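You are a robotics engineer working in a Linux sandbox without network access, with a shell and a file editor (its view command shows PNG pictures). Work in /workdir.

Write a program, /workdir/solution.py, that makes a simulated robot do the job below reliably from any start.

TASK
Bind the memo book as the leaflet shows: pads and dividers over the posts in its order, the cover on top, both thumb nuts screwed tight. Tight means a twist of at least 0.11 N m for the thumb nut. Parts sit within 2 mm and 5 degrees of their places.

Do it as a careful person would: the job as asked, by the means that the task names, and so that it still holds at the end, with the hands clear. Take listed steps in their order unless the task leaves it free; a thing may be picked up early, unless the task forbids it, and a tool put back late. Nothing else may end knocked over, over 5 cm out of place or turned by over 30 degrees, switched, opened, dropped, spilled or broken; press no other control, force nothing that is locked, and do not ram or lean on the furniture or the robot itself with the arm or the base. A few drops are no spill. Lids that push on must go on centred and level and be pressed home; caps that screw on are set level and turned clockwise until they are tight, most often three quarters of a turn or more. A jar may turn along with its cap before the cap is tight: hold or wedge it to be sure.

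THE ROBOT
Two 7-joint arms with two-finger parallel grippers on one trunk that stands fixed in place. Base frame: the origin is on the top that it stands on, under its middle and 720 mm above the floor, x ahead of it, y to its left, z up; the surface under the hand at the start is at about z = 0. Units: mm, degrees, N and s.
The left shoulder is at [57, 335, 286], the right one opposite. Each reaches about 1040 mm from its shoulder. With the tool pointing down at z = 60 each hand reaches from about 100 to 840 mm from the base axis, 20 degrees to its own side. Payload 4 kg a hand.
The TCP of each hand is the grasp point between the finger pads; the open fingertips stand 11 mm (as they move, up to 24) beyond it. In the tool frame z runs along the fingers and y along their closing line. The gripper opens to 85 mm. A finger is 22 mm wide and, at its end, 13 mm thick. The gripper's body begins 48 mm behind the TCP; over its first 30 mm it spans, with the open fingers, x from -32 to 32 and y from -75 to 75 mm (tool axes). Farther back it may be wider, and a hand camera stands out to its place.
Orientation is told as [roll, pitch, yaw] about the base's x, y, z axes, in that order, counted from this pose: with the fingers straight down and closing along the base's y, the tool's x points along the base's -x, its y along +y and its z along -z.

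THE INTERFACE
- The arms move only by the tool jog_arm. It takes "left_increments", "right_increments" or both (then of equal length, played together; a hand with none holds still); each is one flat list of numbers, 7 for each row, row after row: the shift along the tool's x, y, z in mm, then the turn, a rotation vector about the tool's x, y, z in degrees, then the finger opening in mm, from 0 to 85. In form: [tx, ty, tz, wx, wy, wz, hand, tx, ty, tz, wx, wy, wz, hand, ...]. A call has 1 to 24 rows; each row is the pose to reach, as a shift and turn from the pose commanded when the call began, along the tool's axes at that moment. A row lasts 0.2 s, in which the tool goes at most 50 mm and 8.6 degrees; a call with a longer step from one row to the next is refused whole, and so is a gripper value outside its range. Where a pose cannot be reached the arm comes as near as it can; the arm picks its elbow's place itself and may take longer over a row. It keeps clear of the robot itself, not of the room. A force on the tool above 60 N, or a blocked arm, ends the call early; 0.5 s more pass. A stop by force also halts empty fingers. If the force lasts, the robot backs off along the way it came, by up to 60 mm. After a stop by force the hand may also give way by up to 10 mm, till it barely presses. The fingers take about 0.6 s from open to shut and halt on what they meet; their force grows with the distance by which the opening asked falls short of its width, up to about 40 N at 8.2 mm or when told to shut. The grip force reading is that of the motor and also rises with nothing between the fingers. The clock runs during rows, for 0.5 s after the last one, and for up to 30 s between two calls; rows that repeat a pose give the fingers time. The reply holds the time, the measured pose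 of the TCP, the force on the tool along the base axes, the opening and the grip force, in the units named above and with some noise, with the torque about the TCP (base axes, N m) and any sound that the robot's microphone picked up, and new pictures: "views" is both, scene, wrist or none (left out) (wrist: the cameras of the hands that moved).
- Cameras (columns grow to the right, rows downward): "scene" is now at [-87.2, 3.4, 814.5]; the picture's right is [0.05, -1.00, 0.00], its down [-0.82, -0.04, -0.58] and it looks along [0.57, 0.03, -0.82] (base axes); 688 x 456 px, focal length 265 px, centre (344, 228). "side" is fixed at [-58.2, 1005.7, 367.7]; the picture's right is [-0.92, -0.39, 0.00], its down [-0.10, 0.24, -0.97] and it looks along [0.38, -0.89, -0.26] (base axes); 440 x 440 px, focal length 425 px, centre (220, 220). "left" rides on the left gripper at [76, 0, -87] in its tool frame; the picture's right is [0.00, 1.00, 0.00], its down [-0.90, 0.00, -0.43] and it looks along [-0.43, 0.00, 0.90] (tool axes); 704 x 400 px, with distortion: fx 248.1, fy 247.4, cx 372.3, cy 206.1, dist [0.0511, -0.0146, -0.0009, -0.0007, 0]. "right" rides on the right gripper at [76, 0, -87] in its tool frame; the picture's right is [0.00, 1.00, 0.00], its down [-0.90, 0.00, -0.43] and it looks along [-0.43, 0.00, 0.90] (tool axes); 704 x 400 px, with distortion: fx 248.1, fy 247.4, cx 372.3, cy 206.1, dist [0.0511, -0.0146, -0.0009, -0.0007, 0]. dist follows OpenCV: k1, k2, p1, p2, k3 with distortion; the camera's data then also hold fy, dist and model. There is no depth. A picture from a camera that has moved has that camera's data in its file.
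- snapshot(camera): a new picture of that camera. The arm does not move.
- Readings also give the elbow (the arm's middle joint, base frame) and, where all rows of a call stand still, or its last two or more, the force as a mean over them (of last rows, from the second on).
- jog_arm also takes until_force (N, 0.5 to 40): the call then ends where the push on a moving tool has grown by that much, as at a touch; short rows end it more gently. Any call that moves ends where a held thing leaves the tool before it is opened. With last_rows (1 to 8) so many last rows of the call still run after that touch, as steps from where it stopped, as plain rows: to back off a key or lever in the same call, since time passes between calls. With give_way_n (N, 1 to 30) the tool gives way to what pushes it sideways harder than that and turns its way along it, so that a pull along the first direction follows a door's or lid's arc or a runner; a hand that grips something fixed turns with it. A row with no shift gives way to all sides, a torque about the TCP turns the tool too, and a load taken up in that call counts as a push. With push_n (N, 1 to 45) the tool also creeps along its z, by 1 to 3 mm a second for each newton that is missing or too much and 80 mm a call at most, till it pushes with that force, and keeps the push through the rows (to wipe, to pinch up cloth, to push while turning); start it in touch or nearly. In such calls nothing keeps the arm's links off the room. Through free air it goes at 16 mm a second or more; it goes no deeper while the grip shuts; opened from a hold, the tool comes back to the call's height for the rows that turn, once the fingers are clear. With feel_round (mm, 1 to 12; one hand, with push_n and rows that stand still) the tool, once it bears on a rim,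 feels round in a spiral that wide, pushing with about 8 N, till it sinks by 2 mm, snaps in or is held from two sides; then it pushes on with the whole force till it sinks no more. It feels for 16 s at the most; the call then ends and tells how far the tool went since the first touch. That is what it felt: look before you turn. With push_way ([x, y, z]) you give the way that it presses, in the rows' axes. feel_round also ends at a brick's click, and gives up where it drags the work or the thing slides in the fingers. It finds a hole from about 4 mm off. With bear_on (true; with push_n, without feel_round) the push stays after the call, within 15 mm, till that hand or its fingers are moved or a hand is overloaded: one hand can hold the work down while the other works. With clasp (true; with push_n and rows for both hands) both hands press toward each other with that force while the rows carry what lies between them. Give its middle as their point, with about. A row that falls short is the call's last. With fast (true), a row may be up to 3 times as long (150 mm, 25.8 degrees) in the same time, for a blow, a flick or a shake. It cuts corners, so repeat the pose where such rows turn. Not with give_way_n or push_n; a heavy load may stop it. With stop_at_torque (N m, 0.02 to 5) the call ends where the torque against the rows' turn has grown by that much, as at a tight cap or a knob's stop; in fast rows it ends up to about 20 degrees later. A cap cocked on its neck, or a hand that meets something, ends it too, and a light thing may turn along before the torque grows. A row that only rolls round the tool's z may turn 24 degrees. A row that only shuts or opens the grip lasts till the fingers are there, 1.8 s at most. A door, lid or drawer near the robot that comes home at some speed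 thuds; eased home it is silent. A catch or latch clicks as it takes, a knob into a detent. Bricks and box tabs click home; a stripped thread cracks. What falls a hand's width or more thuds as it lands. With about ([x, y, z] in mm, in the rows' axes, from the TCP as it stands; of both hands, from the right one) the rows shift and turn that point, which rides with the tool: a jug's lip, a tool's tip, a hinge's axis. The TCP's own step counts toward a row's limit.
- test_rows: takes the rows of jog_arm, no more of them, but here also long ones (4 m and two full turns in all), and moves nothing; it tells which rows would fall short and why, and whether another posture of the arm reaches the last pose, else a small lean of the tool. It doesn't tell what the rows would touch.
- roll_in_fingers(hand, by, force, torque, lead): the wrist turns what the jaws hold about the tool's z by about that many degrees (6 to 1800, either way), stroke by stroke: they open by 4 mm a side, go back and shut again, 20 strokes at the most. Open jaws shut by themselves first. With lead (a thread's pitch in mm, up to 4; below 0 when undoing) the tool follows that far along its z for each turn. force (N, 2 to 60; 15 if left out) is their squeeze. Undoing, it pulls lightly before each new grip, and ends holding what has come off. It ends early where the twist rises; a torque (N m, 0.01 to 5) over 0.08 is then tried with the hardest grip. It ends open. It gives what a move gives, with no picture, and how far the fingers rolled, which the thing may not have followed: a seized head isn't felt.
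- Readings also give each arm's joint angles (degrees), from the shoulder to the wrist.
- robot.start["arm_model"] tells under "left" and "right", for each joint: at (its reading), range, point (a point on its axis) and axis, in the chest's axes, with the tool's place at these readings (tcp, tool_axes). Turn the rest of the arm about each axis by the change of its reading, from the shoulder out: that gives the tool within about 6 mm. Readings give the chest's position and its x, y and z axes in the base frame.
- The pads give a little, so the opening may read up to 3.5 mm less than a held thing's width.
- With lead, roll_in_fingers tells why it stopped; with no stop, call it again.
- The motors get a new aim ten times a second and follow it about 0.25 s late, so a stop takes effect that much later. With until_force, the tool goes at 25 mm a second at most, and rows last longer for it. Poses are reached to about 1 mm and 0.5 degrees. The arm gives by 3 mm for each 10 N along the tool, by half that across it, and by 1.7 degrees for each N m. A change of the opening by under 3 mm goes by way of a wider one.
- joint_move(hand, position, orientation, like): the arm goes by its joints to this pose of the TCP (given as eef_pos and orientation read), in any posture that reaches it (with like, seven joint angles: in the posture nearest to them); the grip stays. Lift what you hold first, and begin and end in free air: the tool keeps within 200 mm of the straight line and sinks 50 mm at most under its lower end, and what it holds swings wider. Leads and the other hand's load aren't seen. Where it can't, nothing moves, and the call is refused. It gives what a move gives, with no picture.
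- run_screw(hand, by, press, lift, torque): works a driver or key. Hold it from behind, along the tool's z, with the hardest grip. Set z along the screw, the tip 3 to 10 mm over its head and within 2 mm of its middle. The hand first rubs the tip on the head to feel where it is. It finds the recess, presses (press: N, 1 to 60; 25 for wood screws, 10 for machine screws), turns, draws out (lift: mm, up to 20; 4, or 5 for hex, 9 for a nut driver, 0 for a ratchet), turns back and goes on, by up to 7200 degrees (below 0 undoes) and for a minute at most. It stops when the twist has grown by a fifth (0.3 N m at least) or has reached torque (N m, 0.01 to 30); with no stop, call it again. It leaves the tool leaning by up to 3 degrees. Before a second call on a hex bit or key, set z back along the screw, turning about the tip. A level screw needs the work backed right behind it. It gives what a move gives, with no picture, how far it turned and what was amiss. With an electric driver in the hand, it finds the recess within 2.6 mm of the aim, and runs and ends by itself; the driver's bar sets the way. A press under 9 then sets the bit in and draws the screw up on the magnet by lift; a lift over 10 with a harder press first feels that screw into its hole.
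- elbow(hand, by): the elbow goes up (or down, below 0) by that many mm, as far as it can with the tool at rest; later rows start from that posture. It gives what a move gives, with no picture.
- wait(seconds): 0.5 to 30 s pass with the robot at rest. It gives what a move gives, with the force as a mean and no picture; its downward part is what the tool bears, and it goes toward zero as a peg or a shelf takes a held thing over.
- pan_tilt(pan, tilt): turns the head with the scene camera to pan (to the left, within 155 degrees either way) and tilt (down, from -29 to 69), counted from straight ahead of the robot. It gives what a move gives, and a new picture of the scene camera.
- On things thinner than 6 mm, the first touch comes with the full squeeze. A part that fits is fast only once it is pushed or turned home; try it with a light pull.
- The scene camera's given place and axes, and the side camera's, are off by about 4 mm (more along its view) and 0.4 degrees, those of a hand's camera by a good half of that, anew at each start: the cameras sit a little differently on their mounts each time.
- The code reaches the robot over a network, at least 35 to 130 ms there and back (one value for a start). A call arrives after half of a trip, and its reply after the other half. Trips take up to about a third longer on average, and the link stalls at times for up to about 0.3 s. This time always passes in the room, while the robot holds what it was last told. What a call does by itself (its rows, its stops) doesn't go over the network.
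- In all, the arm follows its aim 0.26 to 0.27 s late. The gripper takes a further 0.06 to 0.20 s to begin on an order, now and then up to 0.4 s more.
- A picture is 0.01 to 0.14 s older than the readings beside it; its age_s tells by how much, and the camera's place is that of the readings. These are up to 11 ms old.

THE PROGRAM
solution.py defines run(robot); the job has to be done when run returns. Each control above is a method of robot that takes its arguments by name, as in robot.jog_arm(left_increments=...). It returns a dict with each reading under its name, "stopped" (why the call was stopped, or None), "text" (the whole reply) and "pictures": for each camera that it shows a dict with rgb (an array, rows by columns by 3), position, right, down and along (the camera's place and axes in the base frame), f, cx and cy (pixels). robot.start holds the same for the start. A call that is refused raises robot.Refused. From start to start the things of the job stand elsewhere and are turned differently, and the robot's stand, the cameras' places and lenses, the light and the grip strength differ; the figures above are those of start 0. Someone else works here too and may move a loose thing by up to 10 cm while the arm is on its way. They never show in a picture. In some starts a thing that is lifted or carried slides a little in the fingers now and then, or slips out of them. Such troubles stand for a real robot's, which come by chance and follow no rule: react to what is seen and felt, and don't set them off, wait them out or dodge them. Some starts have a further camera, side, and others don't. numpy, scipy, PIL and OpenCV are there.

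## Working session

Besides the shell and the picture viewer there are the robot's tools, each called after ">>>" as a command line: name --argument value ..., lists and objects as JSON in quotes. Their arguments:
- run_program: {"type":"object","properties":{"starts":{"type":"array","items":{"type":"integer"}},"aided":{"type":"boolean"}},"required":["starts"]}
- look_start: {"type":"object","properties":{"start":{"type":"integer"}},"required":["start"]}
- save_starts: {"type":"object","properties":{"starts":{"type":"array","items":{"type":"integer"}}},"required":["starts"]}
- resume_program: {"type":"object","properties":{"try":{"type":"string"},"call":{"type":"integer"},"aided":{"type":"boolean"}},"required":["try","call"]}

Start 0 reads:
t: 0.0
left_eef_pos: [539.6, 287.6, 248.6]
left_orientation: [0.0, 0.0, 0.0]
left_ft_force: [-0.4, -0.3, -0.4]
left_ft_torque: [0.0, -0.01, -0.01]
left_gripper_width: 85.2
left_gripper_force: 0.2
left_joint angles: [-30.9, 42.6, -68.3, 82.0, 39.4, 81.7, 142.4]
left_elbow: [293.6, 483.8, 597.6]
right_eef_pos: [365.9, -87.5, 335.3]
right_orientation: [0.0, 0.0, 0.0]
right_ft_force: [1.0, 0.1, -0.2]
right_ft_torque: [-0.03, 0.0, 0.01]
right_gripper_width: 85.2
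right_gripper_force: 0.0
right_joint angles: [22.8, 12.1, -19.3, 88.3, 4.0, 80.3, 137.5]
right_elbow: [143.2, -298.6, 697.8]
chest position: [-0.1, -0.1, 286.0]
chest axes: [[1.0, 0.0, 0.0], [0.0, 1.0, 0.0], [0.0, 0.0, 1.0]]
head pan, tilt: [2.7, 54.9]
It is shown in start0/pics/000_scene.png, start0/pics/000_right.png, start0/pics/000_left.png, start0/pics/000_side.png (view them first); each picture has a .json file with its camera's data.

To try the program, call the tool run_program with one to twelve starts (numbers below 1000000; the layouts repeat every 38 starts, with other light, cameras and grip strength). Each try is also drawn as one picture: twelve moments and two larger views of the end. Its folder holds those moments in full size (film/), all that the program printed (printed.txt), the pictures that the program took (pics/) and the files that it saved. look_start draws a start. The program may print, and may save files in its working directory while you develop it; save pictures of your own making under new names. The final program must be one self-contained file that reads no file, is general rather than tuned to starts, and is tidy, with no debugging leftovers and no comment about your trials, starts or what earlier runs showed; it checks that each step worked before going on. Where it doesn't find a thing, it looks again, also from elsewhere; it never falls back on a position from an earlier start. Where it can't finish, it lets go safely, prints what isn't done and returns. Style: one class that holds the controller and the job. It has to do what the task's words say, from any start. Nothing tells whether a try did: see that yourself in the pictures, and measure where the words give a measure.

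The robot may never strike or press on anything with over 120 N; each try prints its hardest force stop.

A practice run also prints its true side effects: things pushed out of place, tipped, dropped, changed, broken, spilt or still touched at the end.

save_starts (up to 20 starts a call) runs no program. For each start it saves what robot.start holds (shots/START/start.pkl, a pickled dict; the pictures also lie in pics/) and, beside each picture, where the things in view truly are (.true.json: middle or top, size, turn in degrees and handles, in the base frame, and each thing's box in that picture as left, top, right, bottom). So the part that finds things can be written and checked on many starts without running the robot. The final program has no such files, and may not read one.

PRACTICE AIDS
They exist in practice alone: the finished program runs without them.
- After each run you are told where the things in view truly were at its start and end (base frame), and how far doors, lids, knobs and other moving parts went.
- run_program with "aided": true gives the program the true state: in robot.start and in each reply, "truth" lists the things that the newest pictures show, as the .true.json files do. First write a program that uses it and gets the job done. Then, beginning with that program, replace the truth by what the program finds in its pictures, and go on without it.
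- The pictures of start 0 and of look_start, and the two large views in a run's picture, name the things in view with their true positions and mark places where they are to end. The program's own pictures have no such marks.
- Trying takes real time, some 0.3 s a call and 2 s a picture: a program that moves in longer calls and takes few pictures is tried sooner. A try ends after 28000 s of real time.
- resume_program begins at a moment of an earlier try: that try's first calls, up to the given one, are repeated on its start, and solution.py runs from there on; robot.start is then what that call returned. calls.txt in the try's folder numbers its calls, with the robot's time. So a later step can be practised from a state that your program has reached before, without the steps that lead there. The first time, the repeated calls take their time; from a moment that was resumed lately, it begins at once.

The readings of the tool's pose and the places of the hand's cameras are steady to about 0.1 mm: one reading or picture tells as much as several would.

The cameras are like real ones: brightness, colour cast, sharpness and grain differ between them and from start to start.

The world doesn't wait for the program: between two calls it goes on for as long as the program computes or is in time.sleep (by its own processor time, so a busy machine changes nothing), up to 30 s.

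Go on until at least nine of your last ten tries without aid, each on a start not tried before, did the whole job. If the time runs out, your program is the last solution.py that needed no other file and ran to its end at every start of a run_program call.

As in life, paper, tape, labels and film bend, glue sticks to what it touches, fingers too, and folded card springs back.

```bash
cd /workdir; ls -laR . | head -50; cat start0/pics/*.json; nproc; free -g; python3 -c "import cv2, numpy, scipy; print(cv2.__version__, numpy.__version__, scipy.__version__)"; python3 --version
```

```text
.:
total 16
drwxr-xr-x  4 agent agent 4096 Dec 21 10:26 .
drwxr-xr-x 22 root  root  4096 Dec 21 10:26 ..
drwxr-xr-x  2 agent agent 4096 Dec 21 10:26 pics
drwxr-xr-x  3 agent agent 4096 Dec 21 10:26 start0

./pics:
total 8
drwxr-xr-x 2 agent agent 4096 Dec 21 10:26 .
drwxr-xr-x 4 agent agent 4096 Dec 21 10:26 ..

./start0:
total 12
drwxr-xr-x 3 agent agent 4096 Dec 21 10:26 .
drwxr-xr-x 4 agent agent 4096 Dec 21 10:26 ..
drwxr-xr-x 2 agent agent 4096 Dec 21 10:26 pics

./start0/pics:
total 1456
drwxr-xr-x 2 agent agent   4096 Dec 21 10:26 .
drwxr-xr-x 3 agent agent   4096 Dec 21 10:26 ..
-rw-r--r-- 1 agent agent    272 Jan  1  1970 000_left.json
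-rw-r--r-- 1 agent agent 377034 Jan  1  1970 000_left.png
-rw-r--r-- 1 agent agent    272 Jan  1  1970 000_right.json
-rw-r--r-- 1 agent agent 374590 Jan  1  1970 000_right.png
-rw-r--r-- 1 agent agent    193 Jan  1  1970 000_scene.json
-rw-r--r-- 1 agent agent 432364 Jan  1  1970 000_scene.png
-rw-r--r-- 1 agent agent    197 Jan  1  1970 000_side.json
-rw-r--r-- 1 agent agent 270832 Jan  1  1970 000_side.png
{"position": [463.0, 287.7, 335.4], "right": [0.0004, 1.0, 0.0004], "down": [0.9017, -0.0005, 0.4323], "along": [0.4323, 0.0002, -0.9017], "f": 248.1, "cx": 372.3, "cy": 206.1, "fy": 247.4, "dist": [0.0511, -0.0146, -0.0009, -0.0007, 0], "model": "radial", "age_s": 0.022}{"position": [290.3, -87.8, 422.5], "right": [0.0001, 1.0, 0.0003], "down": [0.9018, -0.0002, 0.4322], "along": [0.4322, 0.0001, -0.9018], "f": 248.1, "cx": 372.3, "cy": 206.1, "fy": 247.4, "dist": [0.0511, -0.0146, -0.0009, -0.0007, 0], "model": "radial", "age_s": 0.023}{"position": [-87.2, 3.4, 814.5], "right": [0.0476, -0.9989, 0.0], "down": [-0.8168, -0.0389, -0.5755], "along": [0.5749, 0.0274, -0.8178], "f": 265.3, "cx": 344.0, "cy": 228.0, "age_s": 0.028}{"position": [-58.2, 1005.7, 367.7], "right": [-0.9202, -0.3915, 0.0], "down": [-0.1015, 0.2387, -0.9658], "along": [0.3781, -0.8887, -0.2594], "f": 425.2, "cx": 220.0, "cy": 220.0, "age_s": 0.079}2
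               total        used        free      shared  buff/cache   available
Mem:               3           0           3           0           0           3
Swap:              0           0           0
4.12.0 2.3.5 1.16.1
Python 3.13.15
```

View /workdir/start0/pics/000_scene.png

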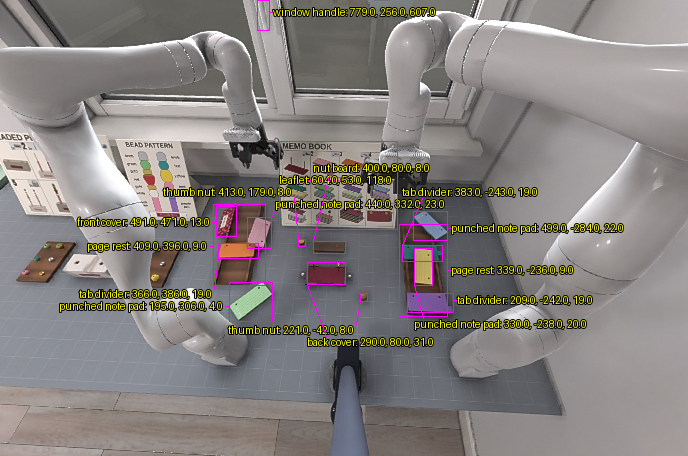

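View /workdir/start0/pics/000_right.png

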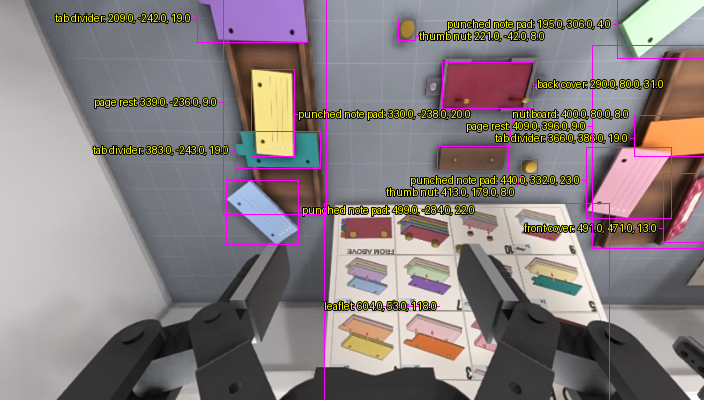

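View /workdir/start0/pics/000_left.png

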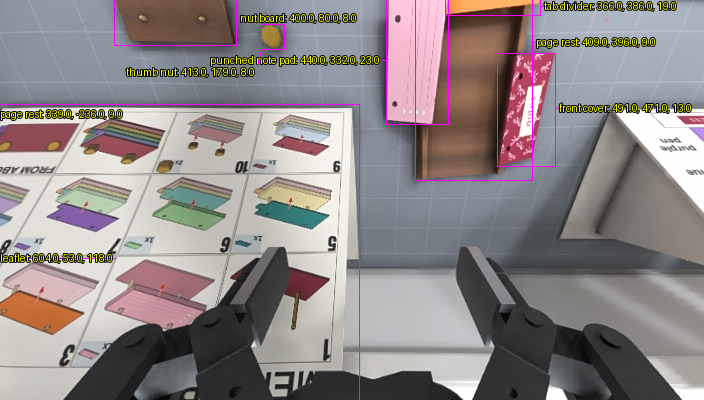

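View /workdir/start0/pics/000_side.png

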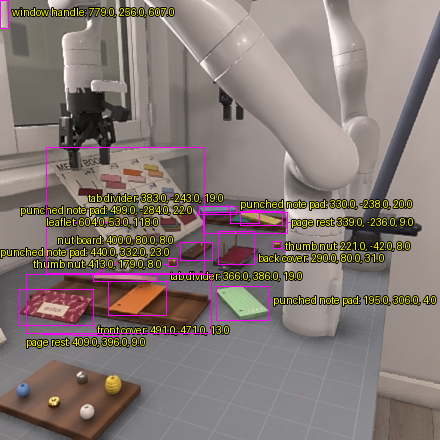

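>>> save_starts --starts '[0,1,2,3,4,5,6,7,8,9,10,11,12,13,14,15,16,17,18,19]'

```text
shots/0: start.pkl, pics/000_scene.true.json, pics/000_right.true.json, pics/000_left.true.json, pics/000_side.true.json
shots/1: start.pkl, pics/000_scene.true.json, pics/000_right.true.json, pics/000_left.true.json, pics/000_side.true.json
shots/2: start.pkl, pics/000_scene.true.json, pics/000_right.true.json, pics/000_left.true.json, pics/000_side.true.json
shots/3: start.pkl, pics/000_scene.true.json, pics/000_right.true.json, pics/000_left.true.json, pics/000_side.true.json
shots/4: start.pkl, pics/000_scene.true.json, pics/000_right.true.json, pics/000_left.true.json, pics/000_side.true.json
shots/5: start.pkl, pics/000_scene.true.json, pics/000_right.true.json, pics/000_left.true.json, pics/000_side.true.json
shots/6: start.pkl, pics/000_scene.true.json, pics/000_right.true.json, pics/000_left.true.json, pics/000_side.true.json
shots/7: start.pkl, pics/000_scene.true.json, pics/000_right.true.json, pics/000_left.true.json, pics/000_side.true.json
shots/8: start.pkl, pics/000_scene.true.json, pics/000_right.true.json, pics/000_left.true.json, pics/000_side.true.json
shots/9: start.pkl, pics/000_scene.true.json, pics/000_right.true.json, pics/000_left.true.json, pics/000_side.true.json
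shots/10: start.pkl, pics/000_scene.true.json, pics/000_right.true.json, pics/000_left.true.json, pics/000_side.true.json
shots/11: start.pkl, pics/000_scene.true.json, pics/000_right.true.json, pics/000_left.true.json, pics/000_side.true.json
shots/12: start.pkl, pics/000_scene.true.json, pics/000_right.true.json, pics/000_left.true.json, pics/000_side.true.json
shots/13: start.pkl, pics/000_scene.true.json, pics/000_right.true.json, pics/000_left.true.json, pics/000_side.true.json
shots/14: start.pkl, pics/000_scene.true.json, pics/000_right.true.json, pics/000_left.true.json, pics/000_side.true.json
shots/15: start.pkl, pics/000_scene.true.json, pics/000_right.true.json, pics/000_left.true.json, pics/000_side.true.json
shots/16: start.pkl, pics/000_scene.true.json, pics/000_right.true.json, pics/000_left.true.json, pics/000_side.true.json
shots/17: start.pkl, pics/000_scene.true.json, pics/000_right.true.json, pics/000_left.true.json, pics/000_side.true.json
shots/18: start.pkl, pics/000_scene.true.json, pics/000_right.true.json, pics/000_left.true.json, pics/000_side.true.json
shots/19: start.pkl, pics/000_scene.true.json, pics/000_right.true.json, pics/000_left.true.json, pics/000_side.true.json
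```

```bash
cd /workdir; ls -la shots/0 shots/0/pics; cat shots/0/pics/000_scene.true.json; echo; python3 -c "
import pickle
s=pickle.load(open('shots/0/start.pkl','rb'))
for k,v in s.items():
    if k=='pictures':
        for n,p in v.items(): print(n,{a:(b if a!='rgb' else (b.shape,b.dtype)) for a,b in p.items()})
    else: print(k,':',v)
"
```

```text
shots/0:
total 3156
drwxr-xr-x  3 agent agent    4096 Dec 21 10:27 .
drwxr-xr-x 22 agent agent    4096 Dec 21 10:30 ..
drwxr-xr-x  2 agent agent    4096 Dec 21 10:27 pics
-rw-r--r--  1 agent agent 3216890 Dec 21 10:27 start.pkl

shots/0/pics:
total 1436
drwxr-xr-x 2 agent agent   4096 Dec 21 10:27 .
drwxr-xr-x 3 agent agent   4096 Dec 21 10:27 ..
-rw-r--r-- 1 agent agent    272 Jan  1  1970 000_left.json
-rw-r--r-- 1 agent agent 377926 Jan  1  1970 000_left.png
-rw-r--r-- 1 agent agent   2530 Jan  1  1970 000_left.true.json
-rw-r--r-- 1 agent agent    272 Jan  1  1970 000_right.json
-rw-r--r-- 1 agent agent 362924 Jan  1  1970 000_right.png
-rw-r--r-- 1 agent agent   2735 Jan  1  1970 000_right.true.json
-rw-r--r-- 1 agent agent    193 Jan  1  1970 000_scene.json
-rw-r--r-- 1 agent agent 418961 Jan  1  1970 000_scene.png
-rw-r--r-- 1 agent agent   2771 Jan  1  1970 000_scene.true.json
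-rw-r--r-- 1 agent agent    197 Jan  1  1970 000_side.json
-rw-r--r-- 1 agent agent 258214 Jan  1  1970 000_side.png
-rw-r--r-- 1 agent agent   2733 Jan  1  1970 000_side.true.json
{"time_s": 0.0, "things": [{"name": "punched note pad", "centre": [440.0, 332.0, 23.0], "size": [118.0, 56.0, 8.0], "yaw": -179.0, "tilt": 26, "foot_top_z": [0.0, 45.0], "box": [247, 217, 271, 248]}, {"name": "tab divider", "centre": [366.0, 386.0, 19.0], "size": [131.0, 56.0, 2.0], "yaw": -85.0, "tilt": 0, "foot_top_z": [18.0, 20.0], "box": [218, 243, 258, 258]}, {"name": "punched note pad", "centre": [330.0, -238.0, 20.0], "size": [118.0, 56.0, 8.0], "yaw": 175.0, "tilt": 9, "foot_top_z": [6.0, 34.0], "box": [414, 248, 432, 285]}, {"name": "tab divider", "centre": [383.0, -243.0, 19.0], "size": [131.0, 56.0, 2.0], "yaw": -90.0, "tilt": 0, "foot_top_z": [18.0, 20.0], "box": [402, 245, 442, 261]}, {"name": "punched note pad", "centre": [195.0, 306.0, 4.0], "size": [118.0, 56.0, 8.0], "yaw": -45.0, "tilt": 0, "foot_top_z": [0.0, 8.0], "box": [229, 282, 272, 321]}, {"name": "tab divider", "centre": [209.0, -242.0, 19.0], "size": [131.0, 56.0, 2.0], "yaw": -90.0, "tilt": 0, "foot_top_z": [18.0, 20.0], "box": [407, 293, 453, 312]}, {"name": "punched note pad", "centre": [499.0, -284.0, 22.0], "size": [118.0, 56.0, 8.0], "yaw": -144.0, "tilt": 0, "foot_top_z": [18.0, 26.0], "box": [413, 211, 447, 240]}, {"name": "front cover", "centre": [491.0, 471.0, 13.0], "size": [120.0, 58.0, 3.0], "yaw": -176.0, "tilt": 24, "foot_top_z": [0.0, 26.0], "box": [216, 206, 236, 236]}, {"name": "thumb nut", "centre": [221.0, -42.0, 8.0], "size": [21.0, 21.0, 15.0], "yaw": 26.0, "tilt": 0, "foot_top_z": [0.0, 15.0], "box": [360, 293, 367, 301]}, {"name": "thumb nut", "centre": [413.0, 179.0, 8.0], "size": [21.0, 21.0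, 15.0], "yaw": 20.0, "tilt": 0, "foot_top_z": [0.0, 15.0], "box": [298, 239, 305, 246]}, {"name": "page rest", "centre": [409.0, 396.0, 9.0], "size": [120.0, 330.0, 18.0], "yaw": -86.0, "tilt": 0, "foot_top_z": [0.0, 18.0], "box": [213, 204, 265, 285]}, {"name": "leaflet", "centre": [604.0, 53.0, 118.0], "size": [420.0, 235.0, 236.0], "yaw": -89.0, "tilt": 0, "foot_top_z": [0.0, 236.0], "box": [279, 141, 397, 229]}, {"name": "nut board", "centre": [400.0, 80.0, 8.0], "size": [110.0, 40.0, 16.0], "yaw": -90.0, "tilt": 0, "foot_top_z": [0.0, 16.0], "box": [313, 241, 345, 253]}, {"name": "page rest", "centre": [339.0, -236.0, 9.0], "size": [120.0, 330.0, 18.0], "yaw": -90.0, "tilt": 0, "foot_top_z": [0.0, 18.0], "box": [399, 224, 447, 316]}, {"name": "back cover", "centre": [290.0, 80.0, 31.0], "size": [120.0, 58.0, 52.0], "yaw": -90.0, "tilt": 0, "foot_top_z": [5.0, 57.0], "box": [307, 262, 345, 284]}, {"name": "window handle", "centre": [779.0, 256.0, 607.0], "handles": [[771.0, 256.0, 568.0]], "moves": "turns", "axis": [-1.0, 0.0, 0.0], "pivot": [813.0, 256.0, 648.0], "now": 0.0, "shut_open": [0.0, 90.0], "box": [257, 0, 269, 30]}]}
stopped : None
text : t: 0.0
left_eef_pos: [539.6, 287.6, 248.6]
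left_orientation: [0.0, 0.0, 0.0]
left_ft_force: [-0.4, -0.3, -0.4]
left_ft_torque: [0.0, -0.01, -0.01]
left_gripper_width: 85.2
left_gripper_force: 0.2
left_joint angles: [-30.9, 42.6, -68.3, 82.0, 39.4, 81.7, 142.4]
left_elbow: [293.6, 483.8, 597.6]
right_eef_pos: [365.9, -87.5, 335.3]
right_orientation: [0.0, 0.0, 0.0]
right_ft_force: [1.0, 0.1, -0.2]
right_ft_torque: [-0.03, 0.0, 0.01]
right_gripper_width: 85.2
right_gripper_force: 0.0
right_joint angles: [22.8, 12.1, -19.3, 88.3, 4.0, 80.3, 137.5]
right_elbow: [143.2, -298.6, 697.8]
chest position: [-0.1, -0.1, 286.0]
chest axes: [[1.0, 0.0, 0.0], [0.0, 1.0, 0.0], [0.0, 0.0, 1.0]]
head pan, tilt: [2.7, 54.9]
t : 0.0
left_eef_pos : [539.6, 287.6, 248.6]
left_orientation : [0.0, 0.0, 0.0]
left_ft_force : [-0.4, -0.3, -0.4]
left_ft_torque : [0.0, -0.01, -0.01]
left_gripper_width : 85.2
left_gripper_force : 0.2
left_joint angles : [-30.9, 42.6, -68.3, 82.0, 39.4, 81.7, 142.4]
left_elbow : [293.6, 483.8, 597.6]
right_eef_pos : [365.9, -87.5, 335.3]
right_orientation : [0.0, 0.0, 0.0]
right_ft_force : [1.0, 0.1, -0.2]
right_ft_torque : [-0.03, 0.0, 0.01]
right_gripper_width : 85.2
right_gripper_force : 0.0
right_joint angles : [22.8, 12.1, -19.3, 88.3, 4.0, 80.3, 137.5]
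right_elbow : [143.2, -298.6, 697.8]
chest position : [-0.1, -0.1, 286.0]
chest axes : [[1.0, 0.0, 0.0], [0.0, 1.0, 0.0], [0.0, 0.0, 1.0]]
head pan, tilt : [2.7, 54.9]
scene {'position': array([-87.2,   3.4, 814.5]), 'right': array([ 0.0476, -0.9989,  0.    ]), 'down': array([-0.8168, -0.0389, -0.5755]), 'along': array([ 0.5749,  0.0274, -0.8178]), 'f': 265.3, 'cx': 344.0, 'cy': 228.0, 'age_s': 0.028, 'rgb': ((456, 688, 3), dtype('uint8'))}
right {'position': array([290.3, -87.8, 422.5]), 'right': array([1.e-04, 1.e+00, 3.e-04]), 'down': array([ 9.018e-01, -2.000e-04,  4.322e-01]), 'along': array([ 4.322e-01,  1.000e-04, -9.018e-01]), 'f': 248.1, 'cx': 372.3, 'cy': 206.1, 'fy': 247.4, 'dist': array([ 0.0511, -0.0146, -0.0009, -0.0007,  0.    ]), 'model': 'radial', 'age_s': 0.023, 'rgb': ((400, 704, 3), dtype('uint8'))}
left {'position': array([463. , 287.7, 335.4]), 'right': array([4.e-04, 1.e+00, 4.e-04]), 'down': array([ 9.017e-01, -5.000e-04,  4.323e-01]), 'along': array([ 4.323e-01,  2.000e-04, -9.017e-01]), 'f': 248.1, 'cx': 372.3, 'cy': 206.1, 'fy': 247.4, 'dist': array([ 0.0511, -0.0146, -0.0009, -0.0007,  0.    ]), 'model': 'radial', 'age_s': 0.022, 'rgb': ((400, 704, 3), dtype('uint8'))}
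side {'position': array([ -58.2, 1005.7,  367.7]), 'right': array([-0.9202, -0.3915,  0.    ]), 'down': array([-0.1015,  0.2387, -0.9658]), 'along': array([ 0.3781, -0.8887, -0.2594]), 'f': 425.2, 'cx': 220.0, 'cy': 220.0, 'age_s': 0.079, 'rgb': ((440, 440, 3), dtype('uint8'))}
arm_model : {'left': {'at': [-30.87, 42.56, -68.31, 82.01, 39.45, 81.65, 142.45], 'range': [[-175.0, 175.0], [-126.0, 126.0], [-175.0, 175.0], [2.0, 145.0], [-175.0, 175.0], [-117.0, 117.0], [-175.0, 175.0]], 'point': [[60.0, 330.0, -128.3], [57.2, 334.6, 0.0], [176.1, 413.1, 155.0], [295.7, 481.8, 314.0], [456.6, 351.9, 287.7], [539.6, 287.8, 272.3], [539.5, 287.7, 104.9]], 'axis': [[0.0, 0.0, -1.0], [-0.5131, 0.8583, 0.0], [0.5805, 0.347, 0.7366], [0.3978, 0.6684, -0.6285], [0.7843, -0.6032, -0.1451], [0.6097, 0.7926, 0.0002], [0.0002, 0.0002, -1.0]], 'slides': [False, False, False, False, False, False, False], 'tcp': [539.5, 287.7, -37.2], 'tool_axes': [[-1.0, 0.0002, -0.0002], [0.0002, 1.0, 0.0002], [0.0002, 0.0002, -1.0]]}, 'right': {'at': [22.84, 12.13, -19.35, 88.29, 4.05, 80.27, 137.53], 'range': [[-175.0, 175.0], [-126.0, 126.0], [-175.0, 175.0], [2.0, 145.0], [-175.0, 175.0], [-117.0, 117.0], [-175.0, 175.0]], 'point': [[60.0, -330.0, -128.3], [62.1, -335.0, 0.0], [105.3, -323.7, 205.7], [141.8, -301.8, 411.9], [289.1, -158.3, 377.1], [366.0, -87.7, 359.2], [365.9, -87.6, 191.7]], 'axis': [[0.0, 0.0, 1.0], [-0.3881, 0.9216, 0.0], [-0.1936, -0.0815, -0.9777], [-0.6647, 0.7439, 0.0696], [-0.7271, -0.6655, 0.1689], [-0.6752, 0.7377, 0.0], [0.0, -0.0001, 1.0]], 'slides': [False, False, False, False, False, False, False], 'tcp': [365.9, -87.6, 49.7], 'tool_axes': [[-1.0, 0.0, 0.0], [0.0, 1.0, 0.0001], [0.0, 0.0001, -1.0]]}}
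```

>>> save_starts --starts '[20,21,22,23,24,25,26,27,28,29,30,31,32,33,34,35,36,37]'

```text
shots/20: start.pkl, pics/000_scene.true.json, pics/000_right.true.json, pics/000_left.true.json, pics/000_side.true.json
shots/21: start.pkl, pics/000_scene.true.json, pics/000_right.true.json, pics/000_left.true.json, pics/000_side.true.json
shots/22: start.pkl, pics/000_scene.true.json, pics/000_right.true.json, pics/000_left.true.json, pics/000_side.true.json
shots/23: start.pkl, pics/000_scene.true.json, pics/000_right.true.json, pics/000_left.true.json, pics/000_side.true.json
shots/24: start.pkl, pics/000_scene.true.json, pics/000_right.true.json, pics/000_left.true.json, pics/000_side.true.json
shots/25: start.pkl, pics/000_scene.true.json, pics/000_right.true.json, pics/000_left.true.json, pics/000_side.true.json
shots/26: start.pkl, pics/000_scene.true.json, pics/000_right.true.json, pics/000_left.true.json, pics/000_side.true.json
shots/27: start.pkl, pics/000_scene.true.json, pics/000_right.true.json, pics/000_left.true.json, pics/000_side.true.json
shots/28: start.pkl, pics/000_scene.true.json, pics/000_right.true.json, pics/000_left.true.json, pics/000_side.true.json
shots/29: start.pkl, pics/000_scene.true.json, pics/000_right.true.json, pics/000_left.true.json, pics/000_side.true.json
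shots/30: start.pkl, pics/000_scene.true.json, pics/000_right.true.json, pics/000_left.true.json, pics/000_side.true.json
shots/31: start.pkl, pics/000_scene.true.json, pics/000_right.true.json, pics/000_left.true.json, pics/000_side.true.json
shots/32: start.pkl, pics/000_scene.true.json, pics/000_right.true.json, pics/000_left.true.json, pics/000_side.true.json
shots/33: start.pkl, pics/000_scene.true.json, pics/000_right.true.json, pics/000_left.true.json, pics/000_side.true.json
shots/34: start.pkl, pics/000_scene.true.json, pics/000_right.true.json, pics/000_left.true.json, pics/000_side.true.json
shots/35: start.pkl, pics/000_scene.true.json, pics/000_right.true.json, pics/000_left.true.json, pics/000_side.true.json
shots/36: start.pkl, pics/000_scene.true.json, pics/000_right.true.json, pics/000_left.true.json, pics/000_side.true.json
shots/37: start.pkl, pics/000_scene.true.json, pics/000_right.true.json, pics/000_left.true.json, pics/000_side.true.json
```

```bash
cd /workdir; mkdir -p dev v; cat > dev/common.py <<'EOF'
import pickle, json, glob, numpy as np, cv2
def load(s):
    return pickle.load(open(f'/workdir/shots/{s}/start.pkl','rb'))
def truth(s):
    out=[];seen=set()
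    for f in sorted(glob.glob(f'/workdir/shots/{s}/pics/*.true.json')):
        for t in json.load(open(f))['things']:
            k=(t['name'],tuple(t['centre']))
            if k not in seen: seen.add(k); out.append(t)
    return out
def save(name,rgb,scale=1):
    if scale!=1: rgb=cv2.resize(rgb,None,fx=scale,fy=scale,interpolation=cv2.INTER_CUBIC)
    cv2.imwrite(f'/workdir/v/{name}.png',rgb[...,::-1] if rgb.ndim==3 else rgb)
EOF
cd dev; python3 -c "
from common import *
for s in range(38):
    st=load(s)
    print('==',s,list(st['pictures']),st['left_eef_pos'],st['right_eef_pos'],st['chest position'],st['head pan, tilt'],st['pictures']['scene']['position'],st['pictures']['scene']['f'])
    for t in sorted(truth(s),key=lambda t:t['name']):
        if 'size' in t and s<6: print('   ',t['name'],t['centre'],t['size'],t['yaw'],t['tilt'],t['foot_top_z'])
"
python3 -c "
from common import *
for g in range(0,38,6):
    ims=[load(s)['pictures']['scene']['rgb'][100:380,130:560].copy() for s in range(g,min(g+6,38))]
    ims=[cv2.resize(i,None,fx=2,fy=2,interpolation=cv2.INTER_CUBIC) for i in ims]
    for k,i in enumerate(ims): cv2.putText(i,str(g+k),(5,30),0,1,(255,255,0),2)
    while len(ims)<6: ims.append(ims[0]*0)
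    save(f'sc{g}',np.vstack([np.hstack(ims[i:i+2]) for i in (0,2,4)]))
"
```

```text
== 0 ['scene', 'right', 'left', 'side'] [539.6, 287.6, 248.6] [365.9, -87.5, 335.3] [-0.1, -0.1, 286.0] [2.7, 54.9] [-87.2   3.4 814.5] 265.3
    back cover [290.0, 80.0, 31.0] [120.0, 58.0, 52.0] -90.0 0 [5.0, 57.0]
    front cover [491.0, 471.0, 13.0] [120.0, 58.0, 3.0] -176.0 24 [0.0, 26.0]
    leaflet [604.0, 53.0, 118.0] [420.0, 235.0, 236.0] -89.0 0 [0.0, 236.0]
    nut board [400.0, 80.0, 8.0] [110.0, 40.0, 16.0] -90.0 0 [0.0, 16.0]
    page rest [409.0, 396.0, 9.0] [120.0, 330.0, 18.0] -86.0 0 [0.0, 18.0]
    page rest [339.0, -236.0, 9.0] [120.0, 330.0, 18.0] -90.0 0 [0.0, 18.0]
    punched note pad [440.0, 332.0, 23.0] [118.0, 56.0, 8.0] -179.0 26 [0.0, 45.0]
    punched note pad [330.0, -238.0, 20.0] [118.0, 56.0, 8.0] 175.0 9 [6.0, 34.0]
    punched note pad [195.0, 306.0, 4.0] [118.0, 56.0, 8.0] -45.0 0 [0.0, 8.0]
    punched note pad [499.0, -284.0, 22.0] [118.0, 56.0, 8.0] -144.0 0 [18.0, 26.0]
    tab divider [366.0, 386.0, 19.0] [131.0, 56.0, 2.0] -85.0 0 [18.0, 20.0]
    tab divider [383.0, -243.0, 19.0] [131.0, 56.0, 2.0] -90.0 0 [18.0, 20.0]
    tab divider [209.0, -242.0, 19.0] [131.0, 56.0, 2.0] -90.0 0 [18.0, 20.0]
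    thumb nut [221.0, -42.0, 8.0] [21.0, 21.0, 15.0] 26.0 0 [0.0, 15.0]
    thumb nut [413.0, 179.0, 8.0] [21.0, 21.0, 15.0] 20.0 0 [0.0, 15.0]
== 1 ['scene', 'right', 'left', 'side'] [398.6, 229.6, 284.4] [440.8, -131.0, 335.7] [0.2, -0.0, 285.9] [13.7, 59.0] [-93.6  16.1 809.5] 337.9
    back cover [290.0, 30.0, 31.0] [120.0, 58.0, 52.0] -90.0 0 [5.0, 57.0]
    front cover [440.0, 406.0, 14.0] [120.0, 58.0, 3.0] -171.0 14 [6.0, 23.0]
    leaflet [607.0, 30.0, 118.0] [420.0, 235.0, 236.0] -90.0 0 [0.0, 236.0]
    nut board [400.0, 30.0, 8.0] [110.0, 40.0, 16.0] -90.0 0 [0.0, 16.0]
    page rest [299.0, 360.0, 9.0] [120.0, 330.0, 18.0] -82.0 0 [0.0, 18.0]
    page rest [304.0, -278.0, 9.0] [120.0, 330.0, 18.0] -84.0 0 [0.0, 18.0]
    pen end knob [300.0, 575.0, 19.0] [14.0, 14.0, 14.0] -90.0 0 [12.0, 26.0]
    punched note pad [172.0, 442.0, 15.0] [118.0, 56.0, 8.0] 128.0 10 [0.0, 30.0]
    punched note pad [162.0, 28.0, 4.0] [118.0, 56.0, 8.0] 83.0 0 [0.0, 8.0]
    punched note pad [328.0, 176.0, 4.0] [118.0, 56.0, 8.0] 32.0 0 [0.0, 8.0]
    punched note pad [235.0, -383.0, 4.0] [118.0, 56.0, 8.0] -169.0 0 [0.0, 8.0]
    tab divider [257.0, 347.0, 19.0] [131.0, 56.0, 2.0] -82.0 0 [18.0, 20.0]
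    tab divider [347.0, -280.0, 19.0] [131.0, 56.0, 2.0] -84.0 0 [18.0, 20.0]
    tab divider [174.0, -298.0, 19.0] [131.0, 56.0, 2.0] -84.0 0 [18.0, 20.0]
    thumb nut [371.0, -103.0, 8.0] [21.0, 21.0, 15.0] -70.0 0 [0.0, 15.0]
    thumb nut [296.0, -92.0, 8.0] [21.0, 21.0, 15.0] -66.0 0 [0.0, 15.0]
== 2 ['scene', 'right', 'left', 'side'] [441.2, 129.5, 260.9] [503.7, -301.2, 270.7] [0.1, 0.0, 285.8] [-13.9, 66.6] [-102.5  -14.2  801. ] 285.9
    back cover [290.0, -120.0, 31.0] [120.0, 58.0, 52.0] -90.0 0 [5.0, 57.0]
    front cover [475.0, 264.0, 5.0] [120.0, 58.0, 3.0] -66.0 6 [0.0, 9.0]
    leaflet [607.0, -120.0, 118.0] [420.0, 235.0, 236.0] -90.0 0 [0.0, 236.0]
    nut board [400.0, -120.0, 8.0] [110.0, 40.0, 16.0] -90.0 0 [0.0, 16.0]
    page rest [279.0, 218.0, 9.0] [120.0, 330.0, 18.0] -95.0 0 [0.0, 18.0]
    page rest [394.0, -452.0, 9.0] [120.0, 330.0, 18.0] -102.0 0 [0.0, 18.0]
    pen end knob [300.0, 425.0, 19.0] [14.0, 14.0, 14.0] -90.0 0 [12.0, 26.0]
    punched note pad [310.0, 289.0, 18.0] [118.0, 56.0, 8.0] 101.0 12 [0.0, 35.0]
    punched note pad [241.0, -279.0, 4.0] [118.0, 56.0, 8.0] -41.0 0 [0.0, 8.0]
    punched note pad [79.0, 181.0, 7.0] [118.0, 56.0, 8.0] 117.0 7 [0.0, 15.0]
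    punched note pad [265.0, -518.0, 14.0] [118.0, 56.0, 8.0] 5.0 21 [0.0, 28.0]
    tab divider [235.0, 215.0, 19.0] [131.0, 56.0, 2.0] -95.0 0 [18.0, 20.0]
    tab divider [435.0, -467.0, 19.0] [131.0, 56.0, 2.0] -102.0 0 [18.0, 20.0]
    tab divider [265.0, -431.0, 19.0] [131.0, 56.0, 2.0] -102.0 0 [18.0, 20.0]
    thumb nut [627.0, 132.0, 8.0] [21.0, 21.0, 15.0] -147.0 0 [0.0, 15.0]
    thumb nut [356.0, 25.0, 8.0] [21.0, 21.0, 15.0] 111.0 0 [0.0, 15.0]
== 3 ['scene', 'right', 'left', 'side'] [453.1, -79.7, 299.9] [433.2, -615.1, 243.3] [-0.1, -0.0, 285.8] [-26.6, 62.4] [-102.3  -28.9  805.6] 264.5
    back cover [290.0, -320.0, 31.0] [120.0, 58.0, 52.0] -90.0 0 [5.0, 57.0]
    front cover [624.0, -29.0, 5.0] [120.0, 58.0, 3.0] 74.0 5 [0.0, 9.0]
    leaflet [576.0, -328.0, 118.0] [420.0, 235.0, 236.0] -92.0 0 [0.0, 236.0]
    nut board [400.0, -320.0, 8.0] [110.0, 40.0, 16.0] -90.0 0 [0.0, 16.0]
    page rest [256.0, -545.0, 9.0] [120.0, 330.0, 18.0] -87.0 0 [0.0, 18.0]
    page rest [424.0, -6.0, 9.0] [120.0, 330.0, 18.0] -98.0 0 [0.0, 18.0]
    pen end knob [300.0, 225.0, 19.0] [14.0, 14.0, 14.0] -90.0 0 [12.0, 26.0]
    punched note pad [346.0, -30.0, 24.0] [118.0, 56.0, 8.0] -21.0 2 [18.0, 30.0]
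    punched note pad [163.0, -602.0, 24.0] [118.0, 56.0, 8.0] 19.0 2 [18.0, 30.0]
    punched note pad [149.0, -35.0, 4.0] [118.0, 56.0, 8.0] 81.0 0 [0.0, 8.0]
    punched note pad [339.0, -582.0, 24.0] [118.0, 56.0, 8.0] 127.0 2 [17.0, 30.0]
    tab divider [380.0, -7.0, 19.0] [131.0, 56.0, 2.0] -98.0 0 [18.0, 20.0]
    tab divider [300.0, -550.0, 19.0] [131.0, 56.0, 2.0] -87.0 0 [18.0, 20.0]
    tab divider [126.0, -558.0, 19.0] [131.0, 56.0, 2.0] -87.0 0 [18.0, 20.0]
    thumb nut [273.0, -179.0, 8.0] [21.0, 21.0, 15.0] -18.0 0 [0.0, 15.0]
    thumb nut [217.0, -303.0, 8.0] [21.0, 21.0, 15.0] -28.0 0 [0.0, 15.0]
== 4 ['scene', 'right', 'left', 'side'] [376.1, -9.1, 266.6] [448.0, -618.6, 263.3] [0.1, -0.1, 285.9] [-14.3, 64.6] [-100.1  -15.3  803.2] 341.2
    back cover [290.0, -220.0, 31.0] [120.0, 58.0, 52.0] -90.0 0 [5.0, 57.0]
    front cover [446.0, 122.0, 12.0] [120.0, 58.0, 3.0] -83.0 22 [0.0, 24.0]
    leaflet [607.0, -220.0, 118.0] [420.0, 235.0, 236.0] -90.0 0 [0.0, 236.0]
    nut board [400.0, -220.0, 8.0] [110.0, 40.0, 16.0] -90.0 0 [0.0, 16.0]
    page rest [358.0, -538.0, 9.0] [120.0, 330.0, 18.0] -98.0 0 [0.0, 18.0]
    page rest [259.0, 108.0, 9.0] [120.0, 330.0, 18.0] -93.0 0 [0.0, 18.0]
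    pen end knob [300.0, 325.0, 19.0] [14.0, 14.0, 14.0] -90.0 0 [12.0, 26.0]
    punched note pad [153.0, -70.0, 4.0] [118.0, 56.0, 8.0] 153.0 0 [0.0, 8.0]
    punched note pad [241.0, -400.0, 4.0] [118.0, 56.0, 8.0] -178.0 0 [0.0, 8.0]
    punched note pad [54.0, 144.0, 8.0] [118.0, 56.0, 8.0] 129.0 3 [0.0, 15.0]
    punched note pad [393.0, -356.0, 4.0] [118.0, 56.0, 8.0] 46.0 0 [0.0, 8.0]
    tab divider [215.0, 103.0, 19.0] [131.0, 56.0, 2.0] -93.0 0 [18.0, 20.0]
    tab divider [400.0, -551.0, 19.0] [131.0, 56.0, 2.0] -98.0 0 [18.0, 20.0]
    tab divider [228.0, -525.0, 19.0] [131.0, 56.0, 2.0] -98.0 0 [18.0, 20.0]
    thumb nut [192.0, -162.0, 8.0] [21.0, 21.0, 15.0] -97.0 0 [0.0, 15.0]
    thumb nut [289.0, -101.0, 8.0] [21.0, 21.0, 15.0] 51.0 0 [0.0, 15.0]
== 5 ['scene', 'right', 'left', 'side'] [401.2, 224.8, 339.1] [427.3, -169.8, 311.5] [0.1, 0.1, 285.9] [-15.2, 68.4] [-105.1  -15.   799.2] 295.9
    back cover [290.0, 30.0, 31.0] [120.0, 58.0, 52.0] -90.0 0 [5.0, 57.0]
    front cover [666.0, 325.0, 6.0] [120.0, 58.0, 3.0] -134.0 4 [0.0, 11.0]
    leaflet [599.0, 4.0, 118.0] [420.0, 235.0, 236.0] -92.0 0 [0.0, 236.0]
    nut board [400.0, 30.0, 8.0] [110.0, 40.0, 16.0] -90.0 0 [0.0, 16.0]
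    page rest [382.0, -295.0, 9.0] [120.0, 330.0, 18.0] -92.0 0 [0.0, 18.0]
    page rest [471.0, 299.0, 9.0] [120.0, 330.0, 18.0] -89.0 0 [0.0, 18.0]
    punched note pad [192.0, 184.0, 4.0] [118.0, 56.0, 8.0] 62.0 0 [0.0, 8.0]
    punched note pad [277.0, -172.0, 7.0] [118.0, 56.0, 8.0] 99.0 3 [0.0, 14.0]
    punched note pad [287.0, 322.0, 16.0] [118.0, 56.0, 8.0] -142.0 12 [0.0, 32.0]
    punched note pad [509.0, -321.0, 20.0] [118.0, 56.0, 8.0] 12.0 11 [4.0, 36.0]
    tab divider [428.0, 292.0, 19.0] [131.0, 56.0, 2.0] -89.0 0 [18.0, 20.0]
    tab divider [425.0, -303.0, 19.0] [131.0, 56.0, 2.0] -92.0 0 [18.0, 20.0]
    tab divider [251.0, -299.0, 19.0] [131.0, 56.0, 2.0] -92.0 0 [18.0, 20.0]
    thumb nut [377.0, 174.0, 8.0] [21.0, 21.0, 15.0] 25.0 0 [0.0, 15.0]
    thumb nut [216.0, 41.0, 8.0] [21.0, 21.0, 15.0] -105.0 0 [0.0, 15.0]
== 6 ['scene', 'right', 'left', 'side'] [439.2, 569.1, 301.7] [373.8, 43.5, 296.4] [-0.0, -0.0, 285.8] [9.2, 63.3] [-97.5  10.1 804.6] 329.7
== 7 ['scene', 'right', 'left', 'side'] [499.0, 379.9, 280.5] [453.1, -79.2, 286.0] [-0.2, -0.2, 285.6] [6.7, 63.1] [-96.8   7.4 804.8] 328.9
== 8 ['scene', 'right', 'left', 'side'] [542.8, 28.4, 285.8] [480.2, -424.1, 279.1] [0.0, 0.0, 285.8] [-15.4, 60.6] [-95.8 -17.7 807.6] 266.4
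== 9 ['scene', 'right', 'left', 'side'] [415.9, 196.3, 336.8] [488.7, -238.0, 288.2] [-0.0, -0.0, 285.6] [0.1, 61.6] [-9.470e+01  1.000e-01  8.064e+02] 285.2
== 10 ['scene', 'right', 'left', 'side'] [480.4, 337.2, 247.5] [436.4, -145.2, 286.0] [0.0, -0.0, 285.8] [1.3, 57.2] [-89.6   1.6 811.7] 273.0
== 11 ['scene', 'right', 'left', 'side'] [520.9, 372.7, 263.4] [433.2, -154.7, 263.5] [-0.1, 0.2, 285.9] [12.7, 65.6] [-101.    13.2  802.1] 357.3
== 12 ['scene', 'right', 'left', 'side'] [471.8, 587.9, 306.2] [374.2, 38.6, 312.5] [0.0, -0.0, 285.8] [13.8, 60.6] [-95.4  16.  807.6] 313.4
== 13 ['scene', 'right', 'left', 'side'] [374.5, -37.7, 343.3] [207.2, -781.5, 242.0] [0.0, 0.1, 285.9] [-35.3, 66.8] [-111.9  -34.   800.8] 337.1
== 14 ['scene', 'right', 'left', 'side'] [542.8, -24.8, 300.3] [207.6, -781.7, 297.6] [-0.1, 0.1, 285.9] [-46.7, 53.7] [-109.2  -54.1  816.2] 275.7
== 15 ['scene', 'right', 'left', 'side'] [423.3, 179.8, 260.0] [433.3, -154.3, 256.3] [0.0, -0.2, 285.8] [8.8, 64.3] [-98.7   9.4 803.4] 330.1
== 16 ['scene', 'right', 'left', 'side'] [543.2, 7.8, 320.1] [409.3, -358.0, 302.1] [0.1, 0.1, 286.0] [-16.8, 59.3] [-94.8 -19.7 809.1] 352.2
== 17 ['scene', 'right', 'left', 'side'] [543.2, -6.5, 288.0] [206.4, -781.1, 278.4] [0.0, -0.1, 285.9] [-43.0, 54.2] [-106.1  -50.3  815.4] 345.9
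== 18 ['scene', 'right', 'left', 'side'] [447.6, 551.9, 267.9] [376.0, 10.1, 342.0] [-0.1, 0.2, 285.8] [8.4, 63.7] [-97.8   9.1 804.2] 312.0
== 19 ['scene', 'right', 'left', 'side'] [452.6, 80.8, 323.0] [472.2, -269.2, 345.7] [-0.0, 0.2, 285.9] [-10.9, 61.0] [-95.1 -12.6 807.1] 354.5
== 20 ['scene', 'right', 'left', 'side'] [451.7, -85.6, 266.2] [458.0, -597.0, 248.6] [-0.0, -0.1, 285.7] [-15.2, 61.2] [-96.5 -17.3 806.8] 305.6
== 21 ['scene', 'right', 'left', 'side'] [452.3, -82.4, 297.4] [444.9, -607.0, 284.5] [0.0, 0.1, 285.7] [-33.0, 63.2] [-106.7  -34.6  804.6] 351.5
== 22 ['scene', 'right', 'left', 'side'] [452.7, -79.7, 305.2] [473.2, -605.2, 244.8] [-0.0, 0.1, 285.7] [-9.0, 61.4] [-95.3 -10.3 806.6] 285.4
== 23 ['scene', 'right', 'left', 'side'] [431.1, 521.3, 303.6] [374.6, 34.3, 303.2] [-0.0, -0.0, 285.8] [12.1, 63.4] [-98.3  13.3 804.4] 308.3
== 24 ['scene', 'right', 'left', 'side'] [453.7, 298.9, 327.9] [443.7, -121.6, 337.3] [-0.1, -0.1, 285.9] [-6.5, 66.2] [-100.8   -6.8  801.4] 290.6
== 25 ['scene', 'right', 'left', 'side'] [375.6, -22.8, 262.6] [167.3, -662.5, 329.7] [0.2, -0.0, 285.9] [-30.3, 63.7] [-105.7  -31.7  804.1] 331.3
== 26 ['scene', 'right', 'left', 'side'] [369.6, -69.9, 333.9] [454.7, -600.6, 286.2] [0.1, 0.1, 285.7] [-35.9, 64.9] [-110.3  -36.   802.8] 330.4
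== 27 ['scene', 'right', 'left', 'side'] [543.3, -2.0, 305.4] [461.4, -587.3, 285.1] [-0.0, 0.0, 285.8] [-15.8, 65.9] [-102.2  -16.4  801.7] 294.1
== 28 ['scene', 'right', 'left', 'side'] [444.6, 116.4, 309.5] [482.0, -251.2, 320.9] [0.1, 0.1, 285.8] [9.2, 61.9] [-95.9  10.4 806.1] 282.7
== 29 ['scene', 'right', 'left', 'side'] [430.2, 503.6, 267.9] [370.3, 67.2, 327.9] [-0.0, -0.0, 285.8] [24.7, 62.5] [-101.5   26.9  805.4] 356.6
== 30 ['scene', 'right', 'left', 'side'] [375.1, 29.9, 269.6] [438.8, -424.2, 327.0] [-0.1, 0.0, 285.9] [1.2, 63.0] [-96.3   1.3 804.8] 308.2
== 31 ['scene', 'right', 'left', 'side'] [376.3, 6.0, 254.0] [464.0, -399.0, 247.7] [0.0, 0.1, 285.6] [-14.0, 62.1] [-97.  -15.7 805.9] 348.5
== 32 ['scene', 'right', 'left', 'side'] [432.8, 533.6, 246.1] [375.7, 18.1, 268.2] [0.1, 0.1, 285.7] [24.0, 67.9] [-106.1   23.9  795.6] 330.3
== 33 ['scene', 'right', 'left', 'side'] [543.1, 16.0, 310.9] [506.8, -493.0, 282.4] [-0.0, 0.2, 285.8] [-18.5, 62.7] [-99.2 -20.4 805.2] 278.1
== 34 ['scene', 'right', 'left', 'side'] [434.9, 451.6, 312.0] [371.7, 58.9, 258.5] [0.0, -0.1, 285.8] [37.6, 66.4] [-112.9   36.4  801.2] 268.6
== 35 ['scene', 'right', 'left', 'side'] [493.5, 228.0, 295.3] [494.3, -225.5, 250.1] [-0.0, 0.1, 285.9] [-5.0, 63.9] [-97.6  -5.5 803.9] 356.9
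== 36 ['scene', 'right', 'left', 'side'] [543.0, 18.8, 323.4] [467.1, -589.7, 242.0] [-0.2, 0.1, 285.8] [-16.0, 68.8] [-105.8  -15.6  798.8] 322.4
== 37 ['scene', 'right', 'left', 'side'] [442.9, 498.3, 256.6] [375.4, 25.3, 320.9] [-0.0, -0.1, 285.9] [28.6, 65.0] [-106.2   29.4  802.7] 345.8
```

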